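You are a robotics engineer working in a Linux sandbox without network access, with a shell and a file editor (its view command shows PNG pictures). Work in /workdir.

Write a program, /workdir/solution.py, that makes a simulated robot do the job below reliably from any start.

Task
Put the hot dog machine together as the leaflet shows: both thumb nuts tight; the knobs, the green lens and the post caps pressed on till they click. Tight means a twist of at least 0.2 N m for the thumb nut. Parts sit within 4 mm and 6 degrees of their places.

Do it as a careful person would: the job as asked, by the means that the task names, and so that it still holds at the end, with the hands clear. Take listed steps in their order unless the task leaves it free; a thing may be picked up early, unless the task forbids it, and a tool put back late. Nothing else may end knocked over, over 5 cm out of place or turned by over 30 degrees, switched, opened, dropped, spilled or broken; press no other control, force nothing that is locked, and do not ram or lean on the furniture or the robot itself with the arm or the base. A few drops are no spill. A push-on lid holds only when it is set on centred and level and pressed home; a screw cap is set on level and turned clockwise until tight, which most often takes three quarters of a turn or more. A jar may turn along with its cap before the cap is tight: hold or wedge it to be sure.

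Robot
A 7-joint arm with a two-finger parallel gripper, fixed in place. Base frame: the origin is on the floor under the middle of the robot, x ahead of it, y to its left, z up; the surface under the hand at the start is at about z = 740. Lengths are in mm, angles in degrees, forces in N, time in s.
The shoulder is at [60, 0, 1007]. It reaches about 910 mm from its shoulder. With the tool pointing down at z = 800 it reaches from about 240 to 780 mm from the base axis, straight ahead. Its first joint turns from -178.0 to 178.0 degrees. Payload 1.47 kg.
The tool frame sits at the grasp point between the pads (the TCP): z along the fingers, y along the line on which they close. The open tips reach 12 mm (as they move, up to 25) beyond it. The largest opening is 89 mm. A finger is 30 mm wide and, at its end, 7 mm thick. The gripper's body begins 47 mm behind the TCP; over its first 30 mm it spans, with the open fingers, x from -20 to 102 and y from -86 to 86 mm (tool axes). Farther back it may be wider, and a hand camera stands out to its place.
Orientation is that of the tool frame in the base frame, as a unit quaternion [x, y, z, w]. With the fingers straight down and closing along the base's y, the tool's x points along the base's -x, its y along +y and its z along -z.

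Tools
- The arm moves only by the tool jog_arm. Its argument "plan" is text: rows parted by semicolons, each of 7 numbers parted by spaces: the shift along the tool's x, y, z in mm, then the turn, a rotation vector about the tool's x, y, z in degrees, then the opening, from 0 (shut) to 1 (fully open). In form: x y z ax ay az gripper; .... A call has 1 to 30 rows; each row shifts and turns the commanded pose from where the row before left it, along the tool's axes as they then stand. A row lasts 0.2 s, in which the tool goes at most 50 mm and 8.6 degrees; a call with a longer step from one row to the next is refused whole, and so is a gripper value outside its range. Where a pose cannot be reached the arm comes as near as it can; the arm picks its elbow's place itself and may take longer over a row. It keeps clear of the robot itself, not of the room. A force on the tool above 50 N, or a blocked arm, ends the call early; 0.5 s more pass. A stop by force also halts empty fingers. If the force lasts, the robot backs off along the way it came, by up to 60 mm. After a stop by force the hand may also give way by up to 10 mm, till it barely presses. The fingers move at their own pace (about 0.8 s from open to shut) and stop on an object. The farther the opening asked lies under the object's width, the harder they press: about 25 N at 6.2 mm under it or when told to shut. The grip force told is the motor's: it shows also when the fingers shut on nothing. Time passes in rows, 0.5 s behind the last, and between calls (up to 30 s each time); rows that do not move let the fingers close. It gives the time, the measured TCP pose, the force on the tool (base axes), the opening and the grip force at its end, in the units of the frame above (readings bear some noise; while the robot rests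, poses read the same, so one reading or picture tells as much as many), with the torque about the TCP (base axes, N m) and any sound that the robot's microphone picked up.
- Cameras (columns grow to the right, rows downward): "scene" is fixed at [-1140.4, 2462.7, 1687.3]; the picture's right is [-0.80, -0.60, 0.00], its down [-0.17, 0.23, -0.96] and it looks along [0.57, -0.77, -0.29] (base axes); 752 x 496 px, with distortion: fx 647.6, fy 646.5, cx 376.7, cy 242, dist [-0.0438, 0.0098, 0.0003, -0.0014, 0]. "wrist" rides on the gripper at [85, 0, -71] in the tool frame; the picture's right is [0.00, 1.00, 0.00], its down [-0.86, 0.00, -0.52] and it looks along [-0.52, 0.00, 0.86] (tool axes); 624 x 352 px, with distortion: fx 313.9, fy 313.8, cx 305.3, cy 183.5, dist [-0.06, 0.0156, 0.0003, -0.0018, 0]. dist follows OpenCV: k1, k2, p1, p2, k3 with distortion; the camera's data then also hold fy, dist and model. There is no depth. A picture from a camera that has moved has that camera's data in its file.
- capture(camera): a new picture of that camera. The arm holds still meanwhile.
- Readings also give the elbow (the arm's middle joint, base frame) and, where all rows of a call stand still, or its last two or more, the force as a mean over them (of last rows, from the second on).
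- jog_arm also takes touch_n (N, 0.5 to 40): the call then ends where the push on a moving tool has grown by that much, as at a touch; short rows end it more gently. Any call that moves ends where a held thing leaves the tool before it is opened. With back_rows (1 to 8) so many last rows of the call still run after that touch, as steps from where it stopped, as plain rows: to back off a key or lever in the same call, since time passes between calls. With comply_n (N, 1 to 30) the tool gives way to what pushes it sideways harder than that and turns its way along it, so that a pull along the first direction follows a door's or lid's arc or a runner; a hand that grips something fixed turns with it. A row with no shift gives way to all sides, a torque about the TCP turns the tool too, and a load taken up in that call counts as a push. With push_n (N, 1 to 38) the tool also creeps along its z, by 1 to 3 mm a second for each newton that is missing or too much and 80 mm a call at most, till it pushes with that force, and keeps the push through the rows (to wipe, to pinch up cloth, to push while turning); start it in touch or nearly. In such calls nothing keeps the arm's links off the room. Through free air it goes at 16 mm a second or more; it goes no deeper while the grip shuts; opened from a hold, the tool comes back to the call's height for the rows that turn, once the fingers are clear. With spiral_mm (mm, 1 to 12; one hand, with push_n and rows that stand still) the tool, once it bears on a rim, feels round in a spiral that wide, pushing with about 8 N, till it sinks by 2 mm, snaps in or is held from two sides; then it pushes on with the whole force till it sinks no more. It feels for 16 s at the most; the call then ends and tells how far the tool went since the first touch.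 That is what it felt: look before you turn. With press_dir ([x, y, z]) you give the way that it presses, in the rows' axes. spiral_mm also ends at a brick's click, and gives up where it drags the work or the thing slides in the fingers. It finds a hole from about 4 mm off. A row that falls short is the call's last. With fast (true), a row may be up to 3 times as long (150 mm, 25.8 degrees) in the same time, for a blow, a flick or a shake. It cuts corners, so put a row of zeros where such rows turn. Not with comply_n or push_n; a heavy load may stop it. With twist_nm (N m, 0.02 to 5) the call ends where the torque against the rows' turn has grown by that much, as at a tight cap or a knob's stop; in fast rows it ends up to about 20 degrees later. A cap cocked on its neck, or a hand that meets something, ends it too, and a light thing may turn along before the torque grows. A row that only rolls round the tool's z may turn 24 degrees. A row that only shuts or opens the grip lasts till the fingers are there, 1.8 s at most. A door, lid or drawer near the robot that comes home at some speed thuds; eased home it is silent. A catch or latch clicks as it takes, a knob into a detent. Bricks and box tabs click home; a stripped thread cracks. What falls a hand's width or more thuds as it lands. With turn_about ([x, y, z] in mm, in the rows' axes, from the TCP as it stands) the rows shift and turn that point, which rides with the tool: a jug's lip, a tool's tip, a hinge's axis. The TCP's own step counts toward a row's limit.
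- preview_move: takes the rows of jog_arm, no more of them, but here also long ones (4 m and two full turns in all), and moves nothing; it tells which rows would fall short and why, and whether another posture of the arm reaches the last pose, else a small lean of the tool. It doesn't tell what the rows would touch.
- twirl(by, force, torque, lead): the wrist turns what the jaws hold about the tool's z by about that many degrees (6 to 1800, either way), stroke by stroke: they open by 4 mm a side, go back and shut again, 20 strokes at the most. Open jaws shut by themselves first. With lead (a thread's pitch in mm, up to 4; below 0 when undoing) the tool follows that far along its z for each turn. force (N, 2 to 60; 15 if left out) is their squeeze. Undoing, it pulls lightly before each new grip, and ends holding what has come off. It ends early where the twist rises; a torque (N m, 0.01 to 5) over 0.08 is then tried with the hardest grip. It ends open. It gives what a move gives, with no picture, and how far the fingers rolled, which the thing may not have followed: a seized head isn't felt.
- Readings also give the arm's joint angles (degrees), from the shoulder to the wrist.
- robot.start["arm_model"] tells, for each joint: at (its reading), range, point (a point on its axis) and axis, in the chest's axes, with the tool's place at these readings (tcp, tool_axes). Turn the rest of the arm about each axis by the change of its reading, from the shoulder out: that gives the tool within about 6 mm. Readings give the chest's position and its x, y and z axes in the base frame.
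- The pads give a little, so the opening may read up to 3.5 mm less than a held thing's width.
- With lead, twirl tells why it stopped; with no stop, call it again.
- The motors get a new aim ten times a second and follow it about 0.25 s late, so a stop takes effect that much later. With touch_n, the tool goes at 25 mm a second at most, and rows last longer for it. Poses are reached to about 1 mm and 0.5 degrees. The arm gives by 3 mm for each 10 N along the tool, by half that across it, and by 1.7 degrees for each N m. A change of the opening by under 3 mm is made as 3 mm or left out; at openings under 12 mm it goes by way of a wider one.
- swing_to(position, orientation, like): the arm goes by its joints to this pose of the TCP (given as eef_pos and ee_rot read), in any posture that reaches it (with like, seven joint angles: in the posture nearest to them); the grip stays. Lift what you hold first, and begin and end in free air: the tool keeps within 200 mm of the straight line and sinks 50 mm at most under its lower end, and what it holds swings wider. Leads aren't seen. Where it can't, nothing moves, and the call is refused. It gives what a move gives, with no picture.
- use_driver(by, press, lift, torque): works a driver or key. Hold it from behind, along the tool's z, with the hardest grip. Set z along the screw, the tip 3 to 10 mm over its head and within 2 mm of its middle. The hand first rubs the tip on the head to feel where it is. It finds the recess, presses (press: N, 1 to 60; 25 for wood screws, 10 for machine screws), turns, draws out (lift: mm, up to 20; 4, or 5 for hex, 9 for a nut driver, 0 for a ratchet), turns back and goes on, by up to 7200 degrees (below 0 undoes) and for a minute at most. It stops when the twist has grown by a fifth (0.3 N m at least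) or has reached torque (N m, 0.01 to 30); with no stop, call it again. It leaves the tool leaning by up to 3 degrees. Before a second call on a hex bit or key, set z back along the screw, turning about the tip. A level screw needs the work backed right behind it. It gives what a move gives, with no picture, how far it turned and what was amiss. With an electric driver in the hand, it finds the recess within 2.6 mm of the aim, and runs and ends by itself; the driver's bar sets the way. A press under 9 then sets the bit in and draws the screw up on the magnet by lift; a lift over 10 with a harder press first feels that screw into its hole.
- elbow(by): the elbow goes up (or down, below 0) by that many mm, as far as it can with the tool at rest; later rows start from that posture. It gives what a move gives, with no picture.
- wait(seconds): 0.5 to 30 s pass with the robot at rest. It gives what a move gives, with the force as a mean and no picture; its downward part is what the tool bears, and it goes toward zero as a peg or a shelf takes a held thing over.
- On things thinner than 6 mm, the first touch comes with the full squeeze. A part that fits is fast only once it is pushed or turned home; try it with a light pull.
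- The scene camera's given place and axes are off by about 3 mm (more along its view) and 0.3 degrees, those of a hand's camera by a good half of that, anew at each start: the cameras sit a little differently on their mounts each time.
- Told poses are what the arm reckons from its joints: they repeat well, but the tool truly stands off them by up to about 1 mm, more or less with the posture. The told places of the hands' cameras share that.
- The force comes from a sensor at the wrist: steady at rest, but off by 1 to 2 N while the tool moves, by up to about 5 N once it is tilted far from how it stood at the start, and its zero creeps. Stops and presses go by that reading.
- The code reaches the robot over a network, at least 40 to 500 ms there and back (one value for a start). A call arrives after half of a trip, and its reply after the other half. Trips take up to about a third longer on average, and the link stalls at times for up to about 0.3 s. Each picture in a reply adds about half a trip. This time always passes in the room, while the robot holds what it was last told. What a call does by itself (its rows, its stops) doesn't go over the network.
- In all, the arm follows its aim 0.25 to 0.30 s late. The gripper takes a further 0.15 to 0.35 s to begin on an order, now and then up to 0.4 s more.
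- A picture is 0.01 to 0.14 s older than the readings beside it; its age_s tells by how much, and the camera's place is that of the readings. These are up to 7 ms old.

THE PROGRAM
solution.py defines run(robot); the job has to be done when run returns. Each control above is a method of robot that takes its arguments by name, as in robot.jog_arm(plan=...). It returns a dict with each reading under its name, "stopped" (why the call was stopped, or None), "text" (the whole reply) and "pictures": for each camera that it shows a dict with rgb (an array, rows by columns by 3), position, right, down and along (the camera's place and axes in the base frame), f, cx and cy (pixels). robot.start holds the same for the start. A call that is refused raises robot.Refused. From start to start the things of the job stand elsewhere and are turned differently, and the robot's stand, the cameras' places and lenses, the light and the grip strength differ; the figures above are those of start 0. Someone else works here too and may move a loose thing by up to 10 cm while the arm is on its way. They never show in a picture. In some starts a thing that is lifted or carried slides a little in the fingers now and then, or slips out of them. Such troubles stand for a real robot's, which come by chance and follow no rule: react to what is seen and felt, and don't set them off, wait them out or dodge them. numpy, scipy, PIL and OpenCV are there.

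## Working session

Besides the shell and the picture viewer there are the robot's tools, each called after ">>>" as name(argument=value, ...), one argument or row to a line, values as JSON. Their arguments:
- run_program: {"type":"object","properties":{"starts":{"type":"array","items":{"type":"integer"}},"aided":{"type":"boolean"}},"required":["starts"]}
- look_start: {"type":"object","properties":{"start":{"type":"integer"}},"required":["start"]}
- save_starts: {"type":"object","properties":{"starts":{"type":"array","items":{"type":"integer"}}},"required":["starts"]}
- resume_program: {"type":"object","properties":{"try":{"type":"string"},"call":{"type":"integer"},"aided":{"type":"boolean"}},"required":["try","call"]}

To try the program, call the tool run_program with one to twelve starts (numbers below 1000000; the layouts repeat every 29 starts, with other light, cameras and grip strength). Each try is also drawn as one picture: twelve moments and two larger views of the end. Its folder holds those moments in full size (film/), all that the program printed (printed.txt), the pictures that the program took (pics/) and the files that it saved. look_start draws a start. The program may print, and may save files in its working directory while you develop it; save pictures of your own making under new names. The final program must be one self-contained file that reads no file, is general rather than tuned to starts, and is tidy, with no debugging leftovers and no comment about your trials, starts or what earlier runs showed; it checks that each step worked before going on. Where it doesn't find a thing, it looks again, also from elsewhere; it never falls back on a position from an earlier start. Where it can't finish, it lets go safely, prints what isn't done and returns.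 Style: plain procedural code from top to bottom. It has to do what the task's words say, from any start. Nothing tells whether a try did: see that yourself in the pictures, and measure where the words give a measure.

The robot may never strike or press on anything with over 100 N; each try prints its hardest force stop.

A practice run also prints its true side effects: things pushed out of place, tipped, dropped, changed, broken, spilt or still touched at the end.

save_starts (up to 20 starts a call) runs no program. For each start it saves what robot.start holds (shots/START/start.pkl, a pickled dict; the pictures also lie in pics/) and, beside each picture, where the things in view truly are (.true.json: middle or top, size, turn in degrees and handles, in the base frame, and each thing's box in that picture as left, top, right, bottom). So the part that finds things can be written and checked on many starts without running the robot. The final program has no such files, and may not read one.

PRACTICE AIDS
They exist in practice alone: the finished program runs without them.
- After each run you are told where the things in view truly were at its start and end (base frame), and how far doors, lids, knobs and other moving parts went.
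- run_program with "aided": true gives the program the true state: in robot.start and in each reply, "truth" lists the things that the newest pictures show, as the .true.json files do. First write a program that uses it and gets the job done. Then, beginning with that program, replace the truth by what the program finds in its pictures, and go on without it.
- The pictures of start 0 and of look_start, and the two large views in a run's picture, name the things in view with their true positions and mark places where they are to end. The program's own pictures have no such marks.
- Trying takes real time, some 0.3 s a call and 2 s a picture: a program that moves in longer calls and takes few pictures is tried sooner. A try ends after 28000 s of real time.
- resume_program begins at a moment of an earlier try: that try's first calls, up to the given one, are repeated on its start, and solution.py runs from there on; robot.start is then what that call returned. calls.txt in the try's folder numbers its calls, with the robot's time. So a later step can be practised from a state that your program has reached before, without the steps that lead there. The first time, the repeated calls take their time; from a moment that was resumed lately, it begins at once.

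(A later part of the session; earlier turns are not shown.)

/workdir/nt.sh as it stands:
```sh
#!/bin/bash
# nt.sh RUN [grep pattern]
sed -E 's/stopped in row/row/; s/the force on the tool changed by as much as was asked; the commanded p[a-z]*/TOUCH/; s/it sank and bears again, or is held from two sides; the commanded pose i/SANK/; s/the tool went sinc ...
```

>>> run_program(
  starts=[274,273,281,263,254,290,291,296,299,301,304,306],
)

```text
start 274: the program ran to its end; ended at 1726 s after 583 calls; force stops 0; side effects: none; picture: runs/054_start274/film.png
truly, at the start (base frame, mm): hot dog machine middle [419.0, 102.0, 800.0], turned -86.0 degrees; grease tray middle [387.0, -176.0, 753.0], turned -2.0 degrees; steel roller middle [466.0, 519.0, 764.0], turned -1.0 degrees; steel roller middle [465.0, 477.0, 764.0], turned -1.0 degrees; steel roller middle [465.0, 433.0, 764.0], turned -1.0 degrees; steel roller middle [464.0, 387.0, 764.0], turned -1.0 degrees; steel roller middle [463.0, 343.0, 764.0], turned -1.0 degrees; bearing strip middle [386.0, 603.0, 754.0], turned -99.0 degrees; bearing cover middle [410.0, -340.0, 751.0], turned -76.0 degrees; guard post middle [605.0, 286.0, 823.0], turned 90.0 degrees; bearing strip middle [389.0, 668.0, 754.0], turned 77.0 degrees; bearing cover middle [449.0, -467.0, 751.0], turned -108.0 degrees; guard post middle [608.0, -88.0, 823.0], turned -90.0 degrees; guard pane middle [609.0, 99.0, 804.0], turned -90.0 degrees; thumb nut middle [662.0, -311.0, 747.0], turned 169.0 degrees; heat knob middle [578.0, -177.0, 750.0], turned 171.0 degrees
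truly, at the end (base frame, mm): hot dog machine middle [419.0, 102.0, 800.0], turned -86.0 degrees; grease tray middle [452.0, 105.0, 803.0], turned 94.0 degrees; steel roller middle [522.0, 111.0, 835.0], turned 95.0 degrees; steel roller middle [486.0, 108.0, 835.0], turned 94.0 degrees; steel roller middle [379.0, 99.0, 835.0], turned 94.0 degrees; steel roller middle [450.0, 105.0, 835.0], turned 94.0 degrees; steel roller middle [415.0, 101.0, 835.0], turned 94.0 degrees; bearing cover middle [464.0, -38.0, 836.0], turned -86.0 degrees; guard post middle [328.0, 244.0, 870.0], turned 94.0 degrees; bearing cover middle [440.0, 249.0, 836.0], turned 94.0 degrees; guard post middle [350.0, -51.0, 870.0], turned -86.0 degrees; guard pane middle [339.0, 97.0, 877.0], turned -86.0 degrees; heat knob middle [319.0, 34.0, 807.0], turned -166.0 degrees; post cap middle [350.0, -51.0, 945.0], turned 23.0 degrees; heat knob middle [309.0, 154.0, 807.0], turned 100.0 degrees; lamp lens middle [314.0, 94.0, 803.0], turned -119.0 degrees
Trouble: the arm was stopped on its way
The hot dog machine is put together.
done 20 calls 582 pics 76 cpu 153

start 273: the program ran to its end; ended at 3212 s after 1038 calls; force stops 0; side effects: none; picture: runs/054_start273/film.png
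truly, at the start (base frame, mm): hot dog machine middle [399.0, -63.0, 800.0], turned -93.0 degrees; grease tray middle [405.0, -330.0, 753.0], turned 0.0 degrees; steel roller middle [405.0, 336.0, 764.0], turned -3.0 degrees; steel roller middle [402.0, 294.0, 764.0], turned -3.0 degrees; steel roller middle [400.0, 250.0, 764.0], turned -3.0 degrees; steel roller middle [397.0, 204.0, 764.0], turned -3.0 degrees; steel roller middle [395.0, 160.0, 764.0], turned -3.0 degrees; bearing strip middle [379.0, 421.0, 754.0], turned 77.0 degrees; bearing cover middle [379.0, -457.0, 751.0], turned -89.0 degrees; guard post middle [615.0, 140.0, 823.0], turned 93.0 degrees; bearing strip middle [518.0, 562.0, 754.0], turned -130.0 degrees; bearing cover middle [416.0, -611.0, 751.0], turned -16.0 degrees; guard post middle [633.0, -233.0, 823.0], turned -87.0 degrees; guard pane middle [626.0, -47.0, 804.0], turned -87.0 degrees; thumb nut middle [648.0, -378.0, 747.0], turned -66.0 degrees; heat knob middle [538.0, -622.0, 750.0], turned 19.0 degrees
truly, at the end (base frame, mm): hot dog machine middle [399.0, -63.0, 800.0], turned -93.0 degrees; grease tray middle [429.0, -62.0, 803.0], turned 88.0 degrees; steel roller middle [414.0, -62.0, 835.0], turned 95.0 degrees; steel roller middle [404.0, 299.0, 764.0], turned 0.0 degrees; steel roller middle [387.0, -81.0, 826.0], turned -97.0 degrees; steel roller middle [359.0, -60.0, 835.0], turned -93.0 degrees; steel roller middle [400.0, 166.0, 764.0], turned 0.0 degrees; bearing strip middle [438.0, 71.0, 829.0], turned 88.0 degrees; bearing cover middle [379.0, -457.0, 751.0], turned -89.0 degrees; guard post middle [615.0, 140.0, 823.0], turned 93.0 degrees; bearing strip middle [426.0, -199.0, 829.0], turned 88.0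 degrees; bearing cover middle [416.0, -611.0, 751.0], turned -16.0 degrees; guard post middle [633.0, -233.0, 823.0], turned -87.0 degrees; guard pane middle [626.0, -47.0, 804.0], turned -87.0 degrees; thumb nut middle [648.0, -378.0, 747.0], turned -66.0 degrees; heat knob middle [538.0, -622.0, 750.0], turned 19.0 degrees
Trouble: the roller does not sit right
Trouble: the roller did not go in
Trouble: the roller did not go in
Trouble: the roller did not go in
Trouble: the roller did not go in
Trouble: the roller did not go in
Trouble: the roller did not go in
Trouble: the roller did not go in
Trouble: the roller did not go in
Trouble: the fingers missed the roller
Trouble: the roller does not sit right
Trouble: the roller is not where it was
Trouble: the roller did not go in
Trouble: the roller did not go in
Trouble: the roller did not go in
Not done: roller, roller, roller, roller, cover, cover, nut, nut, lens, knob, knob, post, post, pane, cap, cap
done 4 calls 1038 pics 205 cpu 1049

start 281: the program ran to its end; ended at 1506 s after 535 calls; force stops 0; side effects: none; picture: runs/054_start281/film.png
truly, at the start (base frame, mm): hot dog machine middle [343.0, -37.0, 800.0], turned -89.0 degrees; grease tray middle [357.0, -333.0, 753.0], turned -175.0 degrees; steel roller middle [385.0, 357.0, 764.0], turned 0.0 degrees; steel roller middle [364.0, 535.0, 752.0], turned -171.0 degrees; steel roller middle [385.0, 271.0, 764.0], turned 0.0 degrees; steel roller middle [385.0, 225.0, 764.0], turned 0.0 degrees; steel roller middle [385.0, 181.0, 764.0], turned 0.0 degrees; bearing strip middle [362.0, 435.0, 754.0], turned 86.0 degrees; bearing cover middle [330.0, -463.0, 751.0], turned -90.0 degrees; guard post middle [581.0, 108.0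, 823.0], turned 89.0 degrees; bearing strip middle [335.0, 470.0, 754.0], turned -90.0 degrees; bearing cover middle [345.0, -619.0, 751.0], turned -10.0 degrees; guard post middle [572.0, -266.0, 823.0], turned -91.0 degrees; guard pane middle [579.0, -79.0, 804.0], turned -91.0 degrees; thumb nut middle [515.0, -523.0, 747.0], turned -168.0 degrees; heat knob middle [756.0, -424.0, 750.0], turned 42.0 degrees
truly, at the end (base frame, mm): hot dog machine middle [343.0, -37.0, 800.0], turned -89.0 degrees; grease tray middle [377.0, -37.0, 803.0], turned 91.0 degrees; steel roller middle [339.0, -37.0, 835.0], turned -89.0 degrees; steel roller middle [303.0, -37.0, 835.0], turned 91.0 degrees; steel roller middle [374.0, -36.0, 835.0], turned -89.0 degrees; steel roller middle [411.0, -35.0, 835.0], turned -89.0 degrees; steel roller middle [447.0, -34.0, 835.0], turned -89.0 degrees; bearing cover middle [379.0, -180.0, 836.0], turned -89.0 degrees; guard post middle [260.0, 110.0, 870.0], turned 91.0 degrees; bearing strip middle [378.0, -172.0, 829.0], turned -89.0 degrees; bearing cover middle [374.0, 107.0, 836.0], turned 91.0 degrees; guard post middle [266.0, -187.0, 870.0], turned -89.0 degrees; guard pane middle [263.0, -38.0, 877.0], turned -89.0 degrees; thumb nut middle [379.0, -188.0, 855.0], turned -171.0 degrees; heat knob middle [239.0, -99.0, 807.0], turned 133.0 degrees; post cap middle [266.0, -187.0, 946.0], turned 113.0 degrees
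The hot dog machine is put together.
done 20 calls 535 pics 60 cpu 151

start 263: the program ran to its end; ended at 1862 s after 684 calls; force stops 0; side effects: none; picture: runs/054_start263/film.png
truly, at the start (base frame, mm): hot dog machine middle [400.0, -52.0, 800.0], turned -94.0 degrees; grease tray middle [388.0, -334.0, 753.0], turned 177.0 degrees; steel roller middle [416.0, 349.0, 764.0], turned 0.0 degrees; steel roller middle [416.0, 307.0, 764.0], turned 0.0 degrees; steel roller middle [416.0, 263.0, 764.0], turned 0.0 degrees; steel roller middle [416.0, 217.0, 764.0], turned 0.0 degrees; steel roller middle [416.0, 173.0, 764.0], turned 0.0 degrees; bearing strip middle [325.0, 419.0, 754.0], turned -86.0 degrees; bearing cover middle [361.0, -482.0, 751.0], turned -105.0 degrees; guard post middle [609.0, 112.0, 823.0], turned 98.0 degrees; bearing strip middle [520.0, 489.0, 754.0], turned 157.0 degrees; bearing cover middle [345.0, -631.0, 751.0], turned 44.0 degrees; guard post middle [664.0, -258.0, 823.0], turned -82.0 degrees; guard pane middle [639.0, -73.0, 804.0], turned -82.0 degrees; thumb nut middle [566.0, -557.0, 747.0], turned 34.0 degrees; heat knob middle [591.0, -395.0, 750.0], turned 20.0 degrees
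truly, at the end (base frame, mm): hot dog machine middle [400.0, -52.0, 800.0], turned -94.0 degrees; grease tray middle [433.0, -54.0, 803.0], turned 86.0 degrees; steel roller middle [468.0, -57.0, 835.0], turned -94.0 degrees; steel roller middle [431.0, -55.0, 835.0], turned -94.0 degrees; steel roller middle [395.0, -52.0, 835.0], turned -94.0 degrees; steel roller middle [360.0, -49.0, 835.0], turned -94.0 degrees; steel roller middle [503.0, -60.0, 835.0], turned -94.0 degrees; bearing strip middle [421.0, -189.0, 829.0], turned -94.0 degrees; bearing cover middle [422.0, -198.0, 836.0], turned -95.0 degrees; guard post middle [331.0, 102.0, 870.0], turned 86.0 degrees; bearing strip middle [442.0, 80.0, 829.0], turned 86.0 degrees; bearing cover middle [444.0, 89.0, 836.0], turned 85.0 degrees; guard post middle [308.0, -193.0, 870.0], turned -94.0 degrees; guard pane middle [320.0, -45.0, 877.0], turned -95.0 degrees; thumb nut middle [421.0, -205.0, 855.0], turned 170.0 degrees; heat knob middle [300.0, 16.0, 807.0], turned 57.0 degrees
Trouble: the nut is not where it was
Trouble: the arm was stopped on its way
The hot dog machine is put together.
done 20 calls 684 pics 101 cpu 164

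start 254: the program ran to its end; ended at 1491 s after 569 calls; force stops 0; side effects: none; picture: runs/054_start254/film.png
truly, at the start (base frame, mm): hot dog machine middle [339.0, 44.0, 800.0], turned -92.0 degrees; grease tray middle [411.0, -229.0, 753.0], turned 2.0 degrees; steel roller middle [319.0, 466.0, 764.0], turned 2.0 degrees; steel roller middle [320.0, 424.0, 764.0], turned 2.0 degrees; steel roller middle [321.0, 380.0, 764.0], turned 2.0 degrees; steel roller middle [323.0, 334.0, 764.0], turned 2.0 degrees; steel roller middle [324.0, 290.0, 764.0], turned 2.0 degrees; bearing strip middle [330.0, 558.0, 754.0], turned -77.0 degrees; bearing cover middle [321.0, -362.0, 751.0], turned -91.0 degrees; guard post middle [544.0, 313.0, 823.0], turned 90.0 degrees; bearing strip middle [344.0, 651.0, 754.0], turned 92.0 degrees; bearing cover middle [576.0, -514.0, 751.0], turned 95.0 degrees; guard post middle [546.0, -61.0, 823.0], turned -90.0 degrees; guard pane middle [548.0, 126.0, 804.0], turned -90.0 degrees; heat knob middle [704.0, -372.0, 750.0], turned -38.0 degrees; post cap middle [432.0, -446.0, 748.0], turned -140.0 degrees
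truly, at the end (base frame, mm): hot dog machine middle [339.0, 44.0, 800.0], turned -92.0 degrees; grease tray middle [372.0, 43.0, 803.0], turned 88.0 degrees; steel roller middle [443.0, 41.0, 835.0], turned 88.0 degrees; steel roller middle [407.0, 42.0, 835.0], turned 88.0 degrees; steel roller middle [371.0, 42.0, 835.0], turned 88.0 degrees; steel roller middle [335.0, 44.0, 835.0], turned 88.0 degrees; steel roller middle [299.0, 45.0, 835.0], turned 88.0 degrees; bearing strip middle [375.0, 178.0, 829.0], turned -92.0 degrees; bearing cover middle [376.0, 187.0, 836.0], turned 88.0 degrees; guard post middle [263.0, 194.0, 870.0], turned 88.0 degrees; bearing strip middle [367.0, -92.0, 829.0], turned -92.0 degrees; bearing cover middle [367.0, -102.0, 836.0], turned -93.0 degrees; guard post middle [255.0, -102.0, 870.0], turned -92.0 degrees; guard pane middle [259.0, 47.0, 877.0], turned -92.0 degrees; thumb nut middle [368.0, -108.0, 855.0], turned -172.0 degrees; heat knob middle [232.0, -13.0, 807.0], turned 155.0 degrees
Trouble: the cover is not where it was
The hot dog machine is put together.
done 20 calls 567 pics 67 cpu 128

start 290: the program ran to its end; ended at 1911 s after 648 calls; force stops 0; side effects: none; picture: runs/054_start290/film.png
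truly, at the start (base frame, mm): hot dog machine middle [375.0, 118.0, 800.0], turned -90.0 degrees; grease tray middle [410.0, -187.0, 753.0], turned -177.0 degrees; steel roller middle [368.0, 511.0, 764.0], turned -1.0 degrees; steel roller middle [367.0, 469.0, 764.0], turned -1.0 degrees; steel roller middle [365.0, 425.0, 764.0], turned -1.0 degrees; steel roller middle [364.0, 379.0, 764.0], turned -1.0 degrees; steel roller middle [363.0, 335.0, 764.0], turned -1.0 degrees; bearing strip middle [413.0, 700.0, 754.0], turned 80.0 degrees; bearing cover middle [404.0, -323.0, 751.0], turned -86.0 degrees; guard post middle [583.0, 334.0, 823.0], turned 96.0 degrees; bearing strip middle [349.0, 600.0, 754.0], turned 88.0 degrees; bearing cover middle [380.0, -388.0, 751.0], turned -90.0 degrees; guard post middle [624.0, -38.0, 823.0], turned -84.0 degrees; guard pane middle [606.0, 148.0, 804.0], turned -84.0 degrees; thumb nut middle [558.0, -469.0, 747.0], turned 118.0 degrees; heat knob middle [671.0, -139.0, 750.0], turned 147.0 degrees
truly, at the end (base frame, mm): hot dog machine middle [375.0, 118.0, 800.0], turned -90.0 degrees; grease tray middle [408.0, 117.0, 803.0], turned -90.0 degrees; steel roller middle [442.0, 118.0, 835.0], turned 90.0 degrees; steel roller middle [406.0, 118.0, 835.0], turned 90.0 degrees; steel roller middle [370.0, 118.0, 835.0], turned 90.0 degrees; steel roller middle [334.0, 118.0, 835.0], turned 90.0 degrees; steel roller middle [479.0, 118.0, 835.0], turned 90.0 degrees; bearing strip middle [407.0, -18.0, 829.0], turned 90.0 degrees; bearing cover middle [409.0, 262.0, 836.0], turned 90.0 degrees; guard post middle [295.0, 266.0, 870.0], turned 90.0 degrees; bearing strip middle [407.0, 253.0, 829.0], turned 90.0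 degrees; bearing cover middle [408.0, -26.0, 836.0], turned -90.0 degrees; guard post middle [294.0, -30.0, 870.0], turned -90.0 degrees; guard pane middle [294.0, 117.0, 877.0], turned -90.0 degrees; thumb nut middle [408.0, 269.0, 855.0], turned -173.0 degrees; heat knob middle [269.0, 58.0, 807.0], turned 178.0 degrees
Trouble: the strip is not where it was
Trouble: the strip is not where it was
Trouble: the strip is not where it was
The hot dog machine is put together.
done 20 calls 648 pics 92 cpu 188

start 291: the program ran to its end; ended at 1403 s after 531 calls; force stops 0; side effects: none; picture: runs/054_start291/film.png
truly, at the start (base frame, mm): hot dog machine middle [408.0, -46.0, 800.0], turned 94.0 degrees; grease tray middle [399.0, -339.0, 753.0], turned 1.0 degrees; steel roller middle [397.0, 368.0, 764.0], turned 1.0 degrees; steel roller middle [397.0, 326.0, 764.0], turned 1.0 degrees; steel roller middle [398.0, 282.0, 764.0], turned 1.0 degrees; steel roller middle [398.0, 236.0, 764.0], turned 1.0 degrees; steel roller middle [399.0, 192.0, 764.0], turned 1.0 degrees; bearing strip middle [350.0, 424.0, 754.0], turned -89.0 degrees; bearing cover middle [416.0, -474.0, 751.0], turned -88.0 degrees; guard post middle [591.0, 142.0, 823.0], turned 91.0 degrees; bearing strip middle [434.0, 519.0, 754.0], turned 132.0 degrees; bearing cover middle [376.0, -535.0, 751.0], turned -90.0 degrees; guard post middle [595.0, -232.0, 823.0], turned -89.0 degrees; guard pane middle [595.0, -45.0, 804.0], turned -89.0 degrees; thumb nut middle [556.0, -447.0, 747.0], turned 153.0 degrees; heat knob middle [695.0, -106.0, 750.0], turned 62.0 degrees
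truly, at the end (base frame, mm): hot dog machine middle [408.0, -46.0, 800.0], turned 94.0 degrees; grease tray middle [376.0, -48.0, 803.0], turned -85.0 degrees; steel roller middle [305.0, -54.0, 835.0], turned -86.0 degrees; steel roller middle [341.0, -52.0, 835.0], turned -86.0 degrees; steel roller middle [377.0, -48.0, 835.0], turned -86.0 degrees; steel roller middle [412.0, -45.0, 835.0], turned -86.0 degrees; steel roller middle [448.0, -43.0, 835.0], turned -86.0 degrees; bearing strip middle [366.0, 87.0, 829.0], turned -85.0 degrees; bearing cover middle [387.0, -192.0, 836.0], turned -86.0 degrees; guard post middle [477.0, 108.0, 870.0], turned 94.0 degrees; bearing strip middle [387.0, -184.0, 829.0], turned 94.0 degrees; bearing cover middle [366.0, 95.0, 836.0], turned 95.0 degrees; guard post middle [500.0, -187.0, 870.0], turned -86.0 degrees; guard pane middle [488.0, -40.0, 877.0], turned -86.0 degrees; thumb nut middle [388.0, -199.0, 855.0], turned 153.0 degrees; heat knob middle [509.0, 22.0, 807.0], turned 82.0 degrees
Trouble: the cover is not where it was
The hot dog machine is put together.
done 20 calls 531 pics 67 cpu 134

start 296: the program ran to its end; ended at 1475 s after 530 calls; force stops 0; side effects: none; picture: runs/054_start296/film.png
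truly, at the start (base frame, mm): hot dog machine middle [404.0, 11.0, 800.0], turned -86.0 degrees; grease tray middle [413.0, -272.0, 753.0], turned 5.0 degrees; steel roller middle [435.0, 407.0, 764.0], turned 0.0 degrees; steel roller middle [435.0, 365.0, 764.0], turned 0.0 degrees; steel roller middle [435.0, 321.0, 764.0], turned 0.0 degrees; steel roller middle [435.0, 275.0, 764.0], turned 0.0 degrees; steel roller middle [435.0, 231.0, 764.0], turned 0.0 degrees; bearing strip middle [294.0, 573.0, 754.0], turned 0.0 degrees; bearing cover middle [434.0, -411.0, 751.0], turned -97.0 degrees; guard post middle [619.0, 217.0, 823.0], turned 91.0 degrees; bearing strip middle [541.0, 518.0, 754.0], turned 98.0 degrees; bearing cover middle [395.0, -496.0, 751.0], turned -94.0 degrees; guard post middle [624.0, -157.0, 823.0], turned -89.0 degrees; guard pane middle [624.0, 30.0, 804.0], turned -89.0 degrees; heat knob middle [580.0, -390.0, 750.0], turned -160.0 degrees; post cap middle [755.0, -218.0, 748.0], turned 136.0 degrees
truly, at the end (base frame, mm): hot dog machine middle [404.0, 11.0, 800.0], turned -86.0 degrees; grease tray middle [437.0, 14.0, 803.0], turned -86.0 degrees; steel roller middle [472.0, 16.0, 835.0], turned -86.0 degrees; steel roller middle [436.0, 14.0, 835.0], turned -86.0 degrees; steel roller middle [364.0, 8.0, 835.0], turned -86.0 degrees; steel roller middle [399.0, 11.0, 835.0], turned -86.0 degrees; steel roller middle [507.0, 18.0, 835.0], turned -86.0 degrees; bearing strip middle [426.0, 148.0, 829.0], turned -86.0 degrees; bearing cover middle [427.0, 157.0, 836.0], turned 94.0 degrees; guard post middle [313.0, 152.0, 870.0], turned 94.0 degrees; bearing strip middle [446.0, -122.0, 829.0], turned -86.0 degrees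; bearing cover middle [448.0, -131.0, 836.0], turned -86.0 degrees; guard post middle [335.0, -143.0, 870.0], turned -86.0 degrees; guard pane middle [324.0, 4.0, 877.0], turned 94.0 degrees; thumb nut middle [448.0, -138.0, 855.0], turned -113.0 degrees; heat knob middle [294.0, 63.0, 807.0], turned -114.0 degrees
The hot dog machine is put together.
done 20 calls 530 pics 60 cpu 145

start 299: the program ran to its end; ended at 1464 s after 544 calls; force stops 0; side effects: none; picture: runs/054_start299/film.png
truly, at the start (base frame, mm): hot dog machine middle [395.0, -57.0, 800.0], turned -86.0 degrees; grease tray middle [432.0, -336.0, 753.0], turned 0.0 degrees; steel roller middle [435.0, 357.0, 764.0], turned 0.0 degrees; steel roller middle [387.0, 565.0, 752.0], turned -164.0 degrees; steel roller middle [435.0, 271.0, 764.0], turned 0.0 degrees; steel roller middle [435.0, 225.0, 764.0], turned 0.0 degrees; steel roller middle [435.0, 181.0, 764.0], turned 0.0 degrees; bearing strip middle [386.0, 444.0, 754.0], turned -80.0 degrees; bearing cover middle [380.0, -463.0, 751.0], turned -90.0 degrees; guard post middle [600.0, 115.0, 823.0], turned 100.0 degrees; bearing strip middle [649.0, 374.0, 754.0], turned 173.0 degrees; bearing cover middle [314.0, -598.0, 751.0], turned -176.0 degrees; guard post middle [664.0, -253.0, 823.0], turned -80.0 degrees; guard pane middle [634.0, -69.0, 804.0], turned -80.0 degrees; thumb nut middle [450.0, -638.0, 747.0], turned -1.0 degrees; heat knob middle [593.0, -486.0, 750.0], turned 52.0 degrees
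truly, at the end (base frame, mm): hot dog machine middle [395.0, -57.0, 800.0], turned -86.0 degrees; grease tray middle [428.0, -56.0, 803.0], turned -87.0 degrees; steel roller middle [391.0, -58.0, 835.0], turned -86.0 degrees; steel roller middle [355.0, -60.0, 835.0], turned 94.0 degrees; steel roller middle [427.0, -56.0, 835.0], turned -86.0 degrees; steel roller middle [463.0, -53.0, 835.0], turned -86.0 degrees; steel roller middle [499.0, -50.0, 835.0], turned -86.0 degrees; bearing strip middle [419.0, 80.0, 829.0], turned -86.0 degrees; bearing cover middle [420.0, 88.0, 836.0], turned 94.0 degrees; guard post middle [306.0, 85.0, 870.0], turned 94.0 degrees; bearing strip middle [436.0, -190.0, 829.0], turned 94.0 degrees; bearing cover middle [437.0, -200.0, 836.0], turned -87.0 degrees; guard post middle [325.0, -210.0, 870.0], turned -86.0 degrees; guard pane middle [315.0, -62.0, 877.0], turned -86.0 degrees; thumb nut middle [418.0, 95.0, 855.0], turned 58.0 degrees; heat knob middle [286.0, -4.0, 807.0], turned -68.0 degrees
The hot dog machine is put together.
done 20 calls 544 pics 61 cpu 122

start 301: the program ran to its end; ended at 1432 s after 541 calls; force stops 0; side effects: none; picture: runs/054_start301/film.png
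truly, at the start (base frame, mm): hot dog machine middle [343.0, 49.0, 800.0], turned -85.0 degrees; grease tray middle [364.0, -228.0, 753.0], turned -3.0 degrees; steel roller middle [405.0, 477.0, 764.0], turned 3.0 degrees; steel roller middle [407.0, 435.0, 764.0], turned 3.0 degrees; steel roller middle [409.0, 391.0, 764.0], turned 3.0 degrees; steel roller middle [412.0, 345.0, 764.0], turned 3.0 degrees; steel roller middle [414.0, 301.0, 764.0], turned 3.0 degrees; bearing strip middle [378.0, 631.0, 754.0], turned -179.0 degrees; bearing cover middle [346.0, -553.0, 751.0], turned -61.0 degrees; guard post middle [535.0, 223.0, 823.0], turned 92.0 degrees; bearing strip middle [279.0, 646.0, 754.0], turned -134.0 degrees; bearing cover middle [334.0, -392.0, 751.0], turned -68.0 degrees; guard post middle [550.0, -150.0, 823.0], turned -88.0 degrees; guard pane middle [545.0, 36.0, 804.0], turned -88.0 degrees; thumb nut middle [684.0, -70.0, 747.0], turned 77.0 degrees; heat knob middle [658.0, -11.0, 750.0], turned -149.0 degrees
truly, at the end (base frame, mm): hot dog machine middle [343.0, 49.0, 800.0], turned -85.0 degrees; grease tray middle [376.0, 52.0, 803.0], turned 95.0 degrees; steel roller middle [447.0, 57.0, 835.0], turned 95.0 degrees; steel roller middle [410.0, 54.0, 835.0], turned 95.0 degrees; steel roller middle [374.0, 52.0, 835.0], turned 95.0 degrees; steel roller middle [339.0, 48.0, 835.0], turned 95.0 degrees; steel roller middle [303.0, 47.0, 835.0], turned 95.0 degrees; bearing strip middle [386.0, -83.0, 829.0], turned -85.0 degrees; bearing cover middle [388.0, -91.0, 836.0], turned -85.0 degrees; guard post middle [251.0, 190.0, 870.0], turned 95.0 degrees; bearing strip middle [364.0, 187.0, 829.0], turned 95.0 degrees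; bearing cover middle [364.0, 195.0, 836.0], turned 95.0 degrees; guard post middle [275.0, -105.0, 870.0], turned -85.0 degrees; guard pane middle [263.0, 43.0, 877.0], turned -85.0 degrees; heat knob middle [233.0, 101.0, 807.0], turned -114.0 degrees; post cap middle [275.0, -105.0, 945.0], turned 8.0 degrees
The hot dog machine is put together.
done 20 calls 539 pics 60 cpu 122

start 304: the program ran to its end; ended at 1744 s after 595 calls; force stops 0; side effects: none; picture: runs/054_start304/film.png
truly, at the start (base frame, mm): hot dog machine middle [345.0, 104.0, 800.0], turned -95.0 degrees; grease tray middle [349.0, -189.0, 753.0], turned -3.0 degrees; steel roller middle [445.0, 521.0, 764.0], turned -177.0 degrees; steel roller middle [380.0, 479.0, 764.0], turned 0.0 degrees; steel roller middle [380.0, 435.0, 764.0], turned 0.0 degrees; steel roller middle [381.0, 389.0, 764.0], turned 0.0 degrees; steel roller middle [381.0, 345.0, 764.0], turned 0.0 degrees; bearing strip middle [335.0, 575.0, 754.0], turned -90.0 degrees; bearing cover middle [337.0, -326.0, 751.0], turned -84.0 degrees; guard post middle [536.0, 286.0, 823.0], turned 90.0 degrees; bearing strip middle [359.0, 652.0, 754.0], turned 84.0 degrees; bearing cover middle [365.0, -482.0, 751.0], turned -162.0 degrees; guard post middle [537.0, -88.0, 823.0], turned -90.0 degrees; guard pane middle [539.0, 99.0, 804.0], turned -90.0 degrees; thumb nut middle [666.0, -273.0, 747.0], turned 120.0 degrees; heat knob middle [579.0, -217.0, 750.0], turned 44.0 degrees
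truly, at the end (base frame, mm): hot dog machine middle [345.0, 104.0, 800.0], turned -96.0 degrees; grease tray middle [378.0, 101.0, 803.0], turned 84.0 degrees; steel roller middle [449.0, 95.0, 835.0], turned -95.0 degrees; steel roller middle [413.0, 98.0, 835.0], turned 85.0 degrees; steel roller middle [377.0, 101.0, 835.0], turned 85.0 degrees; steel roller middle [341.0, 104.0, 835.0], turned 85.0 degrees; steel roller middle [305.0, 107.0, 835.0], turned 85.0 degrees; bearing strip middle [390.0, 236.0, 829.0], turned -95.0 degrees; bearing cover middle [364.0, -42.0, 836.0], turned -96.0 degrees; guard post middle [279.0, 259.0, 870.0], turned 84.0 degrees; bearing strip middle [365.0, -34.0, 829.0], turned -95.0 degrees; bearing cover middle [391.0, 244.0, 836.0], turned 84.0 degrees; guard post middle [251.0, -36.0, 870.0], turned -95.0 degrees; guard pane middle [265.0, 111.0, 877.0], turned -96.0 degrees; thumb nut middle [392.0, 251.0, 855.0], turned 170.0 degrees; heat knob middle [234.0, 55.0, 807.0], turned 99.0 degrees
Trouble: the arm was stopped on its way
The hot dog machine is put together.
done 20 calls 593 pics 76 cpu 205

start 306: the program ran to its end; ended at 1950 s after 693 calls; force stops 0; side effects: none; picture: runs/054_start306/film.png
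truly, at the start (base frame, mm): hot dog machine middle [330.0, 314.0, 800.0], turned -46.0 degrees; grease tray middle [520.0, 124.0, 753.0], turned 45.0 degrees; steel roller middle [54.0, 594.0, 764.0], turned 46.0 degrees; steel roller middle [-66.0, 740.0, 752.0], turned 48.0 degrees; steel roller middle [117.0, 535.0, 764.0], turned 46.0 degrees; steel roller middle [150.0, 503.0, 764.0], turned 46.0 degrees; steel roller middle [182.0, 473.0, 764.0], turned 46.0 degrees; bearing strip middle [-74.0, 604.0, 754.0], turned 140.0 degrees; bearing cover middle [667.0, 48.0, 751.0], turned -29.0 degrees; guard post middle [317.0, 601.0, 823.0], turned 134.0 degrees; bearing strip middle [-60.0, 675.0, 754.0], turned -45.0 degrees; bearing cover middle [744.0, -91.0, 751.0], turned -48.0 degrees; guard post middle [579.0, 334.0, 823.0], turned -46.0 degrees; guard pane middle [450.0, 469.0, 804.0], turned -46.0 degrees; thumb nut middle [672.0, 430.0, 747.0], turned 28.0 degrees; heat knob middle [424.0, 588.0, 750.0], turned 64.0 degrees
truly, at the end (base frame, mm): hot dog machine middle [330.0, 314.0, 800.0], turned -46.0 degrees; grease tray middle [353.0, 337.0, 803.0], turned 134.0 degrees; steel roller middle [301.0, 286.0, 835.0], turned 134.0 degrees; steel roller middle [379.0, 361.0, 835.0], turned 134.0 degrees; steel roller middle [327.0, 311.0, 835.0], turned 134.0 degrees; steel roller middle [353.0, 336.0, 835.0], turned 134.0 degrees; steel roller middle [405.0, 386.0, 835.0], turned 134.0 degrees; bearing strip middle [259.0, 434.0, 829.0], turned 134.0 degrees; bearing cover middle [454.0, 233.0, 836.0], turned -46.0 degrees; guard post middle [169.0, 364.0, 870.0], turned 134.0 degrees; bearing strip middle [447.0, 239.0, 829.0], turned -46.0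 degrees; bearing cover middle [254.0, 440.0, 836.0], turned 134.0 degrees; guard post middle [375.0, 151.0, 870.0], turned -46.0 degrees; guard pane middle [273.0, 257.0, 877.0], turned -46.0 degrees; thumb nut middle [249.0, 445.0, 855.0], turned 45.0 degrees; heat knob middle [296.0, 197.0, 807.0], turned 45.0 degrees
Trouble: the arm was stopped on its way
Trouble: the knob is not where it was
The hot dog machine is put together.
done 20 calls 693 pics 106 cpu 229
```

```bash
cd /workdir; ./nt.sh 054_start273 | head -150
```

```text
 5 8 fit find_machine machine v1 [ 2.2 -3.2 0. 0. 0. -1.1] q0.46
 25 36 fit survey machine v10 [ 3.9 -4.3 0. 0. 0. -0.3] q0.79
 25 36 fit find_leaflet sheet v10 [-4.6 3.8 2.1 0. 0.2 -0.3] q0.55
 25 36 find holder 1/1 [([622, -49, 740], 92)]
 25 36 fit survey post v10 [ 1. -2. 0. 0. -0. -0.] q0.76
 25 36 fit survey post v10 [-2.6 -1. 0. -0. 0.9 0. ] q0.64
 25 36 fit survey pane v10 [-0. -1.2 0. 0.2 -0. 0.3] q0.60
 25 36 find tray 1/1 [([404, -331, 740], 180)]
 25 36 find roller 5/5 [([395, 158, 764], 177), ([405, 334, 764], 177), ([403, 292, 764], 177), ([400, 248, 764], 177), ([397, 202, 764], 177)]
 25 36 find strip 2/2 [([379, 419, 740], 167), ([519, 560, 740], 139)]
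 25 36 find cover 2/2 [([377, -465, 740], 1), ([420, -613, 740], 74)]
 25 36 find nut 2/2 [([721, -274, 740], 0), ([646, -380, 740], 0)]
 25 36 find lens 1/1 [([623, 247, 740], 0)]
 25 36 find knob 2/2 [([535, -623, 740], 0), ([577, -365, 740], 0)]
 25 36 find cap 2/2 [([552, -481, 740], 0), ([335, -563, 740], 0)]
 47 118 fit survey machine v17 [ 0. -0.2 0. 0. 0. 0.1] q0.64
 47 118 == tray at [ 404. -331. 740.] cost 5.5 open 28 roll 44 -83 lean 0 0 fit_part
 50 134 fit refit tray v18 [0.2 2. 0. 0. 0. 0.1] q0.84
 54 140 fit refit tray v19 [-0. 0.6 0. 0. 0. -0.3] q0.88
 56 143 held 12.0 F [-0.3, 0.0, -3.1]
 59 157 feel_down True [ 0.2 0. 0.2 -0. 0.1 0.2]
 64 166 feel_down True excess -0.2
 69 172 fit refit tray v20 [-3.4 -0.7 0. 0. 0. 0.9] q1.03
 69 172 == tray at [430. -62. 790.] cost 8.5 open 28 roll -82 97 lean 0 0 fit_part
 71 174 fit refit tray v21 [-0.5 -0.4 0. 0. 0. -0. ] q0.97
 75 180 fit refit tray v22 [ 2.1 -0.2 0. 0. 0. -0. ] q1.09
 77 184 held 12.0 F [1.2, -0.3, -3.7]
 80 198 feel_down True [-0. 0.1 0.3 0. -0.2 -0.1]
 85 206 feel_down True excess -0.0
 90 213 fit refit tray v23 [ 1.8 -2.4 0. 0. 0. -0.2] q0.86
 90 213 == tray at [433. -64. 790.] cost 13.6 open 28 roll 97 97 lean 0 0 fit_part
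 92 214 fit refit tray v24 [ 0.1 -0.6 0. 0. 0. 0.1] q0.82
 96 221 fit refit tray v25 [-0.1 0.5 0. 0. 0. 0.2] q0.84
 98 224 held 12.0 F [-0.4, -0.2, -3.2]
100 232 feel_down True [-0.5 0.2 0.1 0. -0. -0.1]
105 240 feel_down True excess -0.2
109 245 fit refit tray v26 [-0.4 -2. 0. 0. 0. -0.2] q0.66
109 245 == strip at [379. 419. 740.] cost 12.2 open 28 roll -64 -12 lean 0 0 fit_part
113 258 fit refit strip v27 [ 1.7 -0.7 0. 0. 0. 0.1] q0.85
117 265 fit refit strip v28 [-0.5 0.6 0. 0. 0. -0. ] q0.75
119 268 held 12.0 F [-0.5, -0.1, -0.9]
121 278 feel_down True [ 0.2 0.7 8. -0.2 0. -0.1]
122 278 . {'push_n': 10, 'spiral_mm': 3} row 8: SANK {'went': [-1.1, 0.3, -8.2]} F [0.0, 0.1, 1.8] M [0.03, 0.12, 0.01] open 12.0
122 281 push_down None [-0.9 1.2 -0.3 0.1 -0.2 -0.6]
127 289 feel_down True excess -0.5
128 290 == strip at [519. 560. 740.] cost 19.2 open 31 roll 0 -10 lean 8 8 do_step
132 312 fit refit strip v29 [-0.3 0.1 0. 0. 0. 0.2] q0.66
136 318 fit refit strip v30 [-0.6 -0. 0. 0. 0. -0.1] q0.58
138 322 held 25.2 F [-0.5, -0.5, -0.9]
143 344 feel_down True [-0.5 0.4 0.3 0. -0.2 -0. ]
148 352 straighten go_to [ 337. -338. 815.] [-12. 6. -38. 142. 5. 25. 6.] -> [-31. -2. -19. 93. -0. 90. 0.]
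165 395 examine strip [ 356. -331. 761.] v34 True [ 354. -332. 763.] yaw 30 tilt 4 False q0.62
165 395 == strip at [ 353. -333. 749.] cost 13.6 open 28 roll 79 -17 lean 4 0 do_step
167 408 fit refit strip v37 [-0. -3.2 0. -0. 0. 0. ] q0.57
171 414 fit refit strip v38 [ 0.4 -0.3 0. -0. 0. 0.2] q0.41
173 418 held 12.0 F [-0.2, -0.9, -1.2]
175 424 feel_down True [ 0.2 0.4 13.6 -0.1 0.1 0.1]
194 496 examine strip [ 402. -329. 754.] v42 False q0.51
204 525 examine strip [ 402. -329. 754.] v45 False q0.46
207 538 straighten look_round [ 395. -333. 914.] [-54. 4. 9. 121. -1. 55. 112.] -> [-49. -2. 4. 93. 0. 89. -0.]
236 598 examine strip [ 402. -330. 754.] v57 False q0.50
245 648 examine strip [ 402. -330. 754.] v60 True [ 401. -330. 754.] yaw 120 tilt 0 True q0.56
245 648 == strip at [ 401. -330. 740.] cost 18.9 open 28 roll -15 25 lean 0 0 fit_part
248 658 fit refit strip v63 [-0.3 -0.1 0. 0. 0. 0.1] q0.92
252 665 fit refit strip v64 [-0.2 -0. 0. 0. 0. -0.1] q0.67
254 668 held 12.0 F [-0.4, -0.4, -1.1]
256 675 feel_down True [ 0.1 0.4 8.1 -0.1 -0.1 -0.3]
257 675 . {'push_n': 10, 'spiral_mm': 3} row 8: SANK {'went': [-1.0, 0.3, -8.3]} F [-0.1, -0.8, 1.0] M [0.13, 0.02, 0.01] open 12.0
257 678 push_down None [-1.2 0.8 -0.2 -0. 0.4 -0.3]
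262 686 feel_down True excess -0.2
263 688 == roller at [397. 202. 764.] cost 10.5 open 31 roll -34 -81 lean 0 0 fit_part
267 701 fit refit roller v65 [ 1.8 -0.8 0. 0. 0. -0.1] q0.72
272 711 held 23.7 F [-0.2, -0.8, -2.4]
274 720 feel_down True [ 0.7 0.6 6. 0.3 -0.6 -0.1]
275 720 . {'push_n': 10, 'spiral_mm': 3} row 8: SANK {'went': [0.7, 4.6, -6.1]} F [0.4, -0.7, -1.8] M [0.02, 0.0, 0.08] open 23.7
275 732 push_down None [-5.1 0.9 -0.1 -0.6 0.7 -0.7]
280 740 feel_down True excess -0.1
281 742 == roller at [400. 248. 764.] cost 15.1 open 31 roll -40 -83 lean 0 10 fit_part
287 760 fit refit roller v66 [ 2. 1.2 0. 0. 0. -0.8] q0.54
292 770 held 23.9 F [0.1, -0.9, -2.4]
294 779 feel_down True [ 0.2 -1.4 10. -0. -0.1 -0.3]
295 779 . {'push_n': 10, 'spiral_mm': 3} {'went': [-0.2, -1.6, -0.5]} F [8.2, 0.1, 2.9] M [-0.01, -0.04, -0.25] open 23.7
295 797 push_down None [ 1.5 -0.3 5.4 -0.1 0.4 -0.6]
300 805 feel_down True excess 8.1
303 808 feel_down True excess 8.0
304 808 . {'push_n': 12} F [4.8, -1.6, 11.6] M [-0.05, 0.08, 0.08] open 0.0
304 811 push_down None excess 6.3
305 812 !! MISHAP the roller does not sit right tool [395. -64. 883.] open 0.0
327 888 examine roller [391. -63. 838.] v70 False q0.42
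330 897 straighten look_round [ 380. -89. 1047.] [-16. -29. 1. 131. 0. 78. 97.] -> [-6. -2. -9. 93. -0. 89. 0.]
359 974 examine roller [387. -67. 841.] v82 False q0.40
367 997 examine roller [227. -22. 752.] v85 False q0.33
375 1019 examine roller [227. -22. 752.] v88 False q0.33
375 1019 == roller at [405. 334. 764.] cost 19.5 open 34 roll -51 -83 lean 10 10 fit_part
379 1048 fit refit roller v91 [ 2.1 -0.2 0. 0. 0. 0. ] q0.74
384 1058 held 23.7 F [0.7, -0.7, -2.6]
389 1070 feel_down True [ 0.1 -0.6 30.2 0.7 0.2 -0.2]
390 1070 . {'push_n': 10, 'spiral_mm': 3} row 8: SANK {'went': [3.6, -4.4, -14.5]} F [1.7, -0.7, -2.8] M [0.14, 0.12, 0.03] open 23.7
390 1084 push_down None [ 4.1 7.1 16. 0.1 1.1 -0.7]
393 1088 feel_down True [ 0.3 -1.8 20.4 0. -0.4 0.1]
394 1088 . {'push_n': 10, 'spiral_mm': 4} row 8: SANK {'went': [4.0, 0.4, -5.9]} F [1.0, -0.5, -2.5] M [0.1, 0.1, -0.03] open 23.7
394 1091 push_down None [-0.1 3.5 13.8 0.2 -0.9 0.3]
397 1096 feel_down True [-0.4 -2.1 18.9 0.1 0. 0. ]
398 1096 . {'push_n': 10, 'spiral_mm': 6} row 8: SANK {'went': [4.1, -2.7, -9.5]} F [1.4, -0.4, -0.4] M [0.03, 0.13, -0.01] open 23.7
398 1104 push_down None [ 2.8 4.9 8.7 -1. -0.3 1.5]
399 1105 !! MISHAP the roller did not go in tool [404. -68. 875.] open 23.7
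404 1119 feel_down True [-398.7 2.9 -67.5 -0.1 -15.6 87.7]
425 1189 examine roller [410. 335. 764.] v95 True [404. 336. 764.] yaw 177 tilt 0 True q0.55
425 1189 == roller at [404. 336. 764.] cost 21.8 open 31 roll -47 97 lean 0 10 fit_part
428 1203 fit refit roller v98 [-1.1 1.1 0. 0. 0. 1.2] q0.59
433 1212 held 23.9 F [0.3, -0.8, -3.1]
436 1223 feel_down True [ 0.7 2.7 18.5 -0.2 0.6 0.2]
437 1223 . {'push_n': 10, 'spiral_mm': 3} row 8: SANK {'went': [5.3, -0.3, -9.5]} F [1.3, -0.7, -2.7] M [0.06, 0.17, -0.08] open 23.7
437 1227 push_down None [ 0.3 -5.3 9.3 0.5 1.1 1.5]
440 1232 feel_down True [ 0.4 2.5 18. 0.1 0.2 0.4]
441 1232 . {'push_n': 10, 'spiral_mm': 4} row 8: SANK {'went': [4.7, -0.6, -8.4]} F [0.9, -0.3, -2.6] M [0.02, 0.09, -0.06] open 23.7
441 1237 push_down None [ 0. -4.9 9.6 0.3 -0.4 1.3]
444 1242 feel_down True [ 0.6 2.5 18. -0.2 -0.5 -0.1]
445 1242 . {'push_n': 10, 'spiral_mm': 6} row 8: SANK {'went': [4.5, -0.7, -8.4]} F [1.9, -0.6, -2.6] M [0.06, 0.16, -0.03] open 23.7
445 1245 push_down None [-0.5 -4.5 9.7 0.2 -0.3 1.1]
446 1246 !! MISHAP the roller did not go in tool [403. -65. 873.] open 23.7
451 1260 feel_down True [398.6 -3.5 -66. -7.7 -7.8 -88.9]
473 1333 examine roller [409. 336. 752.] v102 True [404. 338. 764.] yaw 177 tilt 0 True q0.58
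473 1333 == roller at [404. 338. 764.] cost 22.6 open 31 roll -48 -83 lean 0 10 fit_part
476 1346 fit refit roller v105 [0.1 1.2 0. 0. 0. 1.1] q0.63
481 1356 held 23.2 F [0.8, -0.8, -2.8]
484 1366 feel_down True [-0.4 -3.2 18.8 -0. -0.5 0.7]
485 1366 . {'push_n': 10, 'spiral_mm': 3} row 8: SANK {'went': [6.9, -0.4, -9.5]} F [1.6, -1.2, -2.6] M [0.14, 0.19, -0.01] open 23.7
485 1370 push_down None [-0.3 6.5 9.8 -0.4 -0.1 1.9]
488 1375 feel_down True [ 0.2 -2.1 18.1 0.4 -0.1 0.2]
489 1375 . {'push_n': 10, 'spiral_mm': 4} row 8: SANK {'went': [5.3, -0.5, -8.1]} F [1.2, -0.5, -2.6] M [0.09, 0.11, 0.0] open 23.7
489 1379 push_down None [ 0.7 5.7 10. 0.2 -0.5 1.7]
492 1384 feel_down True [ 0.4 -1.4 17.5 0.1 -0.1 -0. ]
493 1384 . {'push_n': 10, 'spiral_mm': 6} row 8: SANK {'went': [5.7, -0.1, -8.1]} F [1.1, -0.9, -2.7] M [0.13, 0.09, -0.06] open 23.7
493 1387 push_down None [-0.7 6. 10. 0. -0.2 2. ]
494 1389 !! MISHAP the roller did not go in tool [405. -64. 874.] open 23.7
499 1402 feel_down True [-401.7 3.1 -67.9 8. -7.7 90.4]
519 1479 examine roller [409. 339. 764.] v109 True [404. 338. 764.] yaw 178 tilt 0 True q0.56
519 1479 == roller at [404. 338. 764.] cost 28.8 open 34 roll -48 -79 lean 12 12 fit_part
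522 1502 fit refit roller v112 [0.9 1.2 0. 0. 0. 0. ] q0.67
527 1512 held 23.9 F [0.8, -1.0, -2.5]
530 1522 feel_down True [ 0.2 -3.7 19.2 0.2 -0.4 0.1]
531 1522 . {'push_n': 10, 'spiral_mm': 3} row 8: SANK {'went': [6.7, 0.7, -9.9]} F [2.2, -0.9, -1.3] M [0.07, 0.17, -0.04] open 23.9
531 1526 push_down None [-1. 6.4 8.9 0.2 -0.7 2. ]
534 1531 feel_down True [ 0.1 -2.1 17.7 0.2 -0.6 0.1]
535 1531 . {'push_n': 10, 'spiral_mm': 4} row 8: SANK {'went': [5.7, 0.4, -9.1]} F [1.9, -0.5, -1.3] M [0.04, 0.08, -0.05] open 23.9
535 1535 push_down None [-0.2 6.2 9.1 -0.1 -1. 1.9]
538 1540 feel_down True [-0.3 -1.4 17.4 0.3 -0.5 0.4]
539 1540 . {'push_n': 10, 'spiral_mm': 6} row 8: SANK {'went': [4.9, 0.1, -8.5]} F [1.7, -1.4, -2.0] M [0.21, 0.17, -0.02] open 23.9
539 1544 push_down None [-0.2 5.5 9.1 0.3 -1.4 1.7]
```

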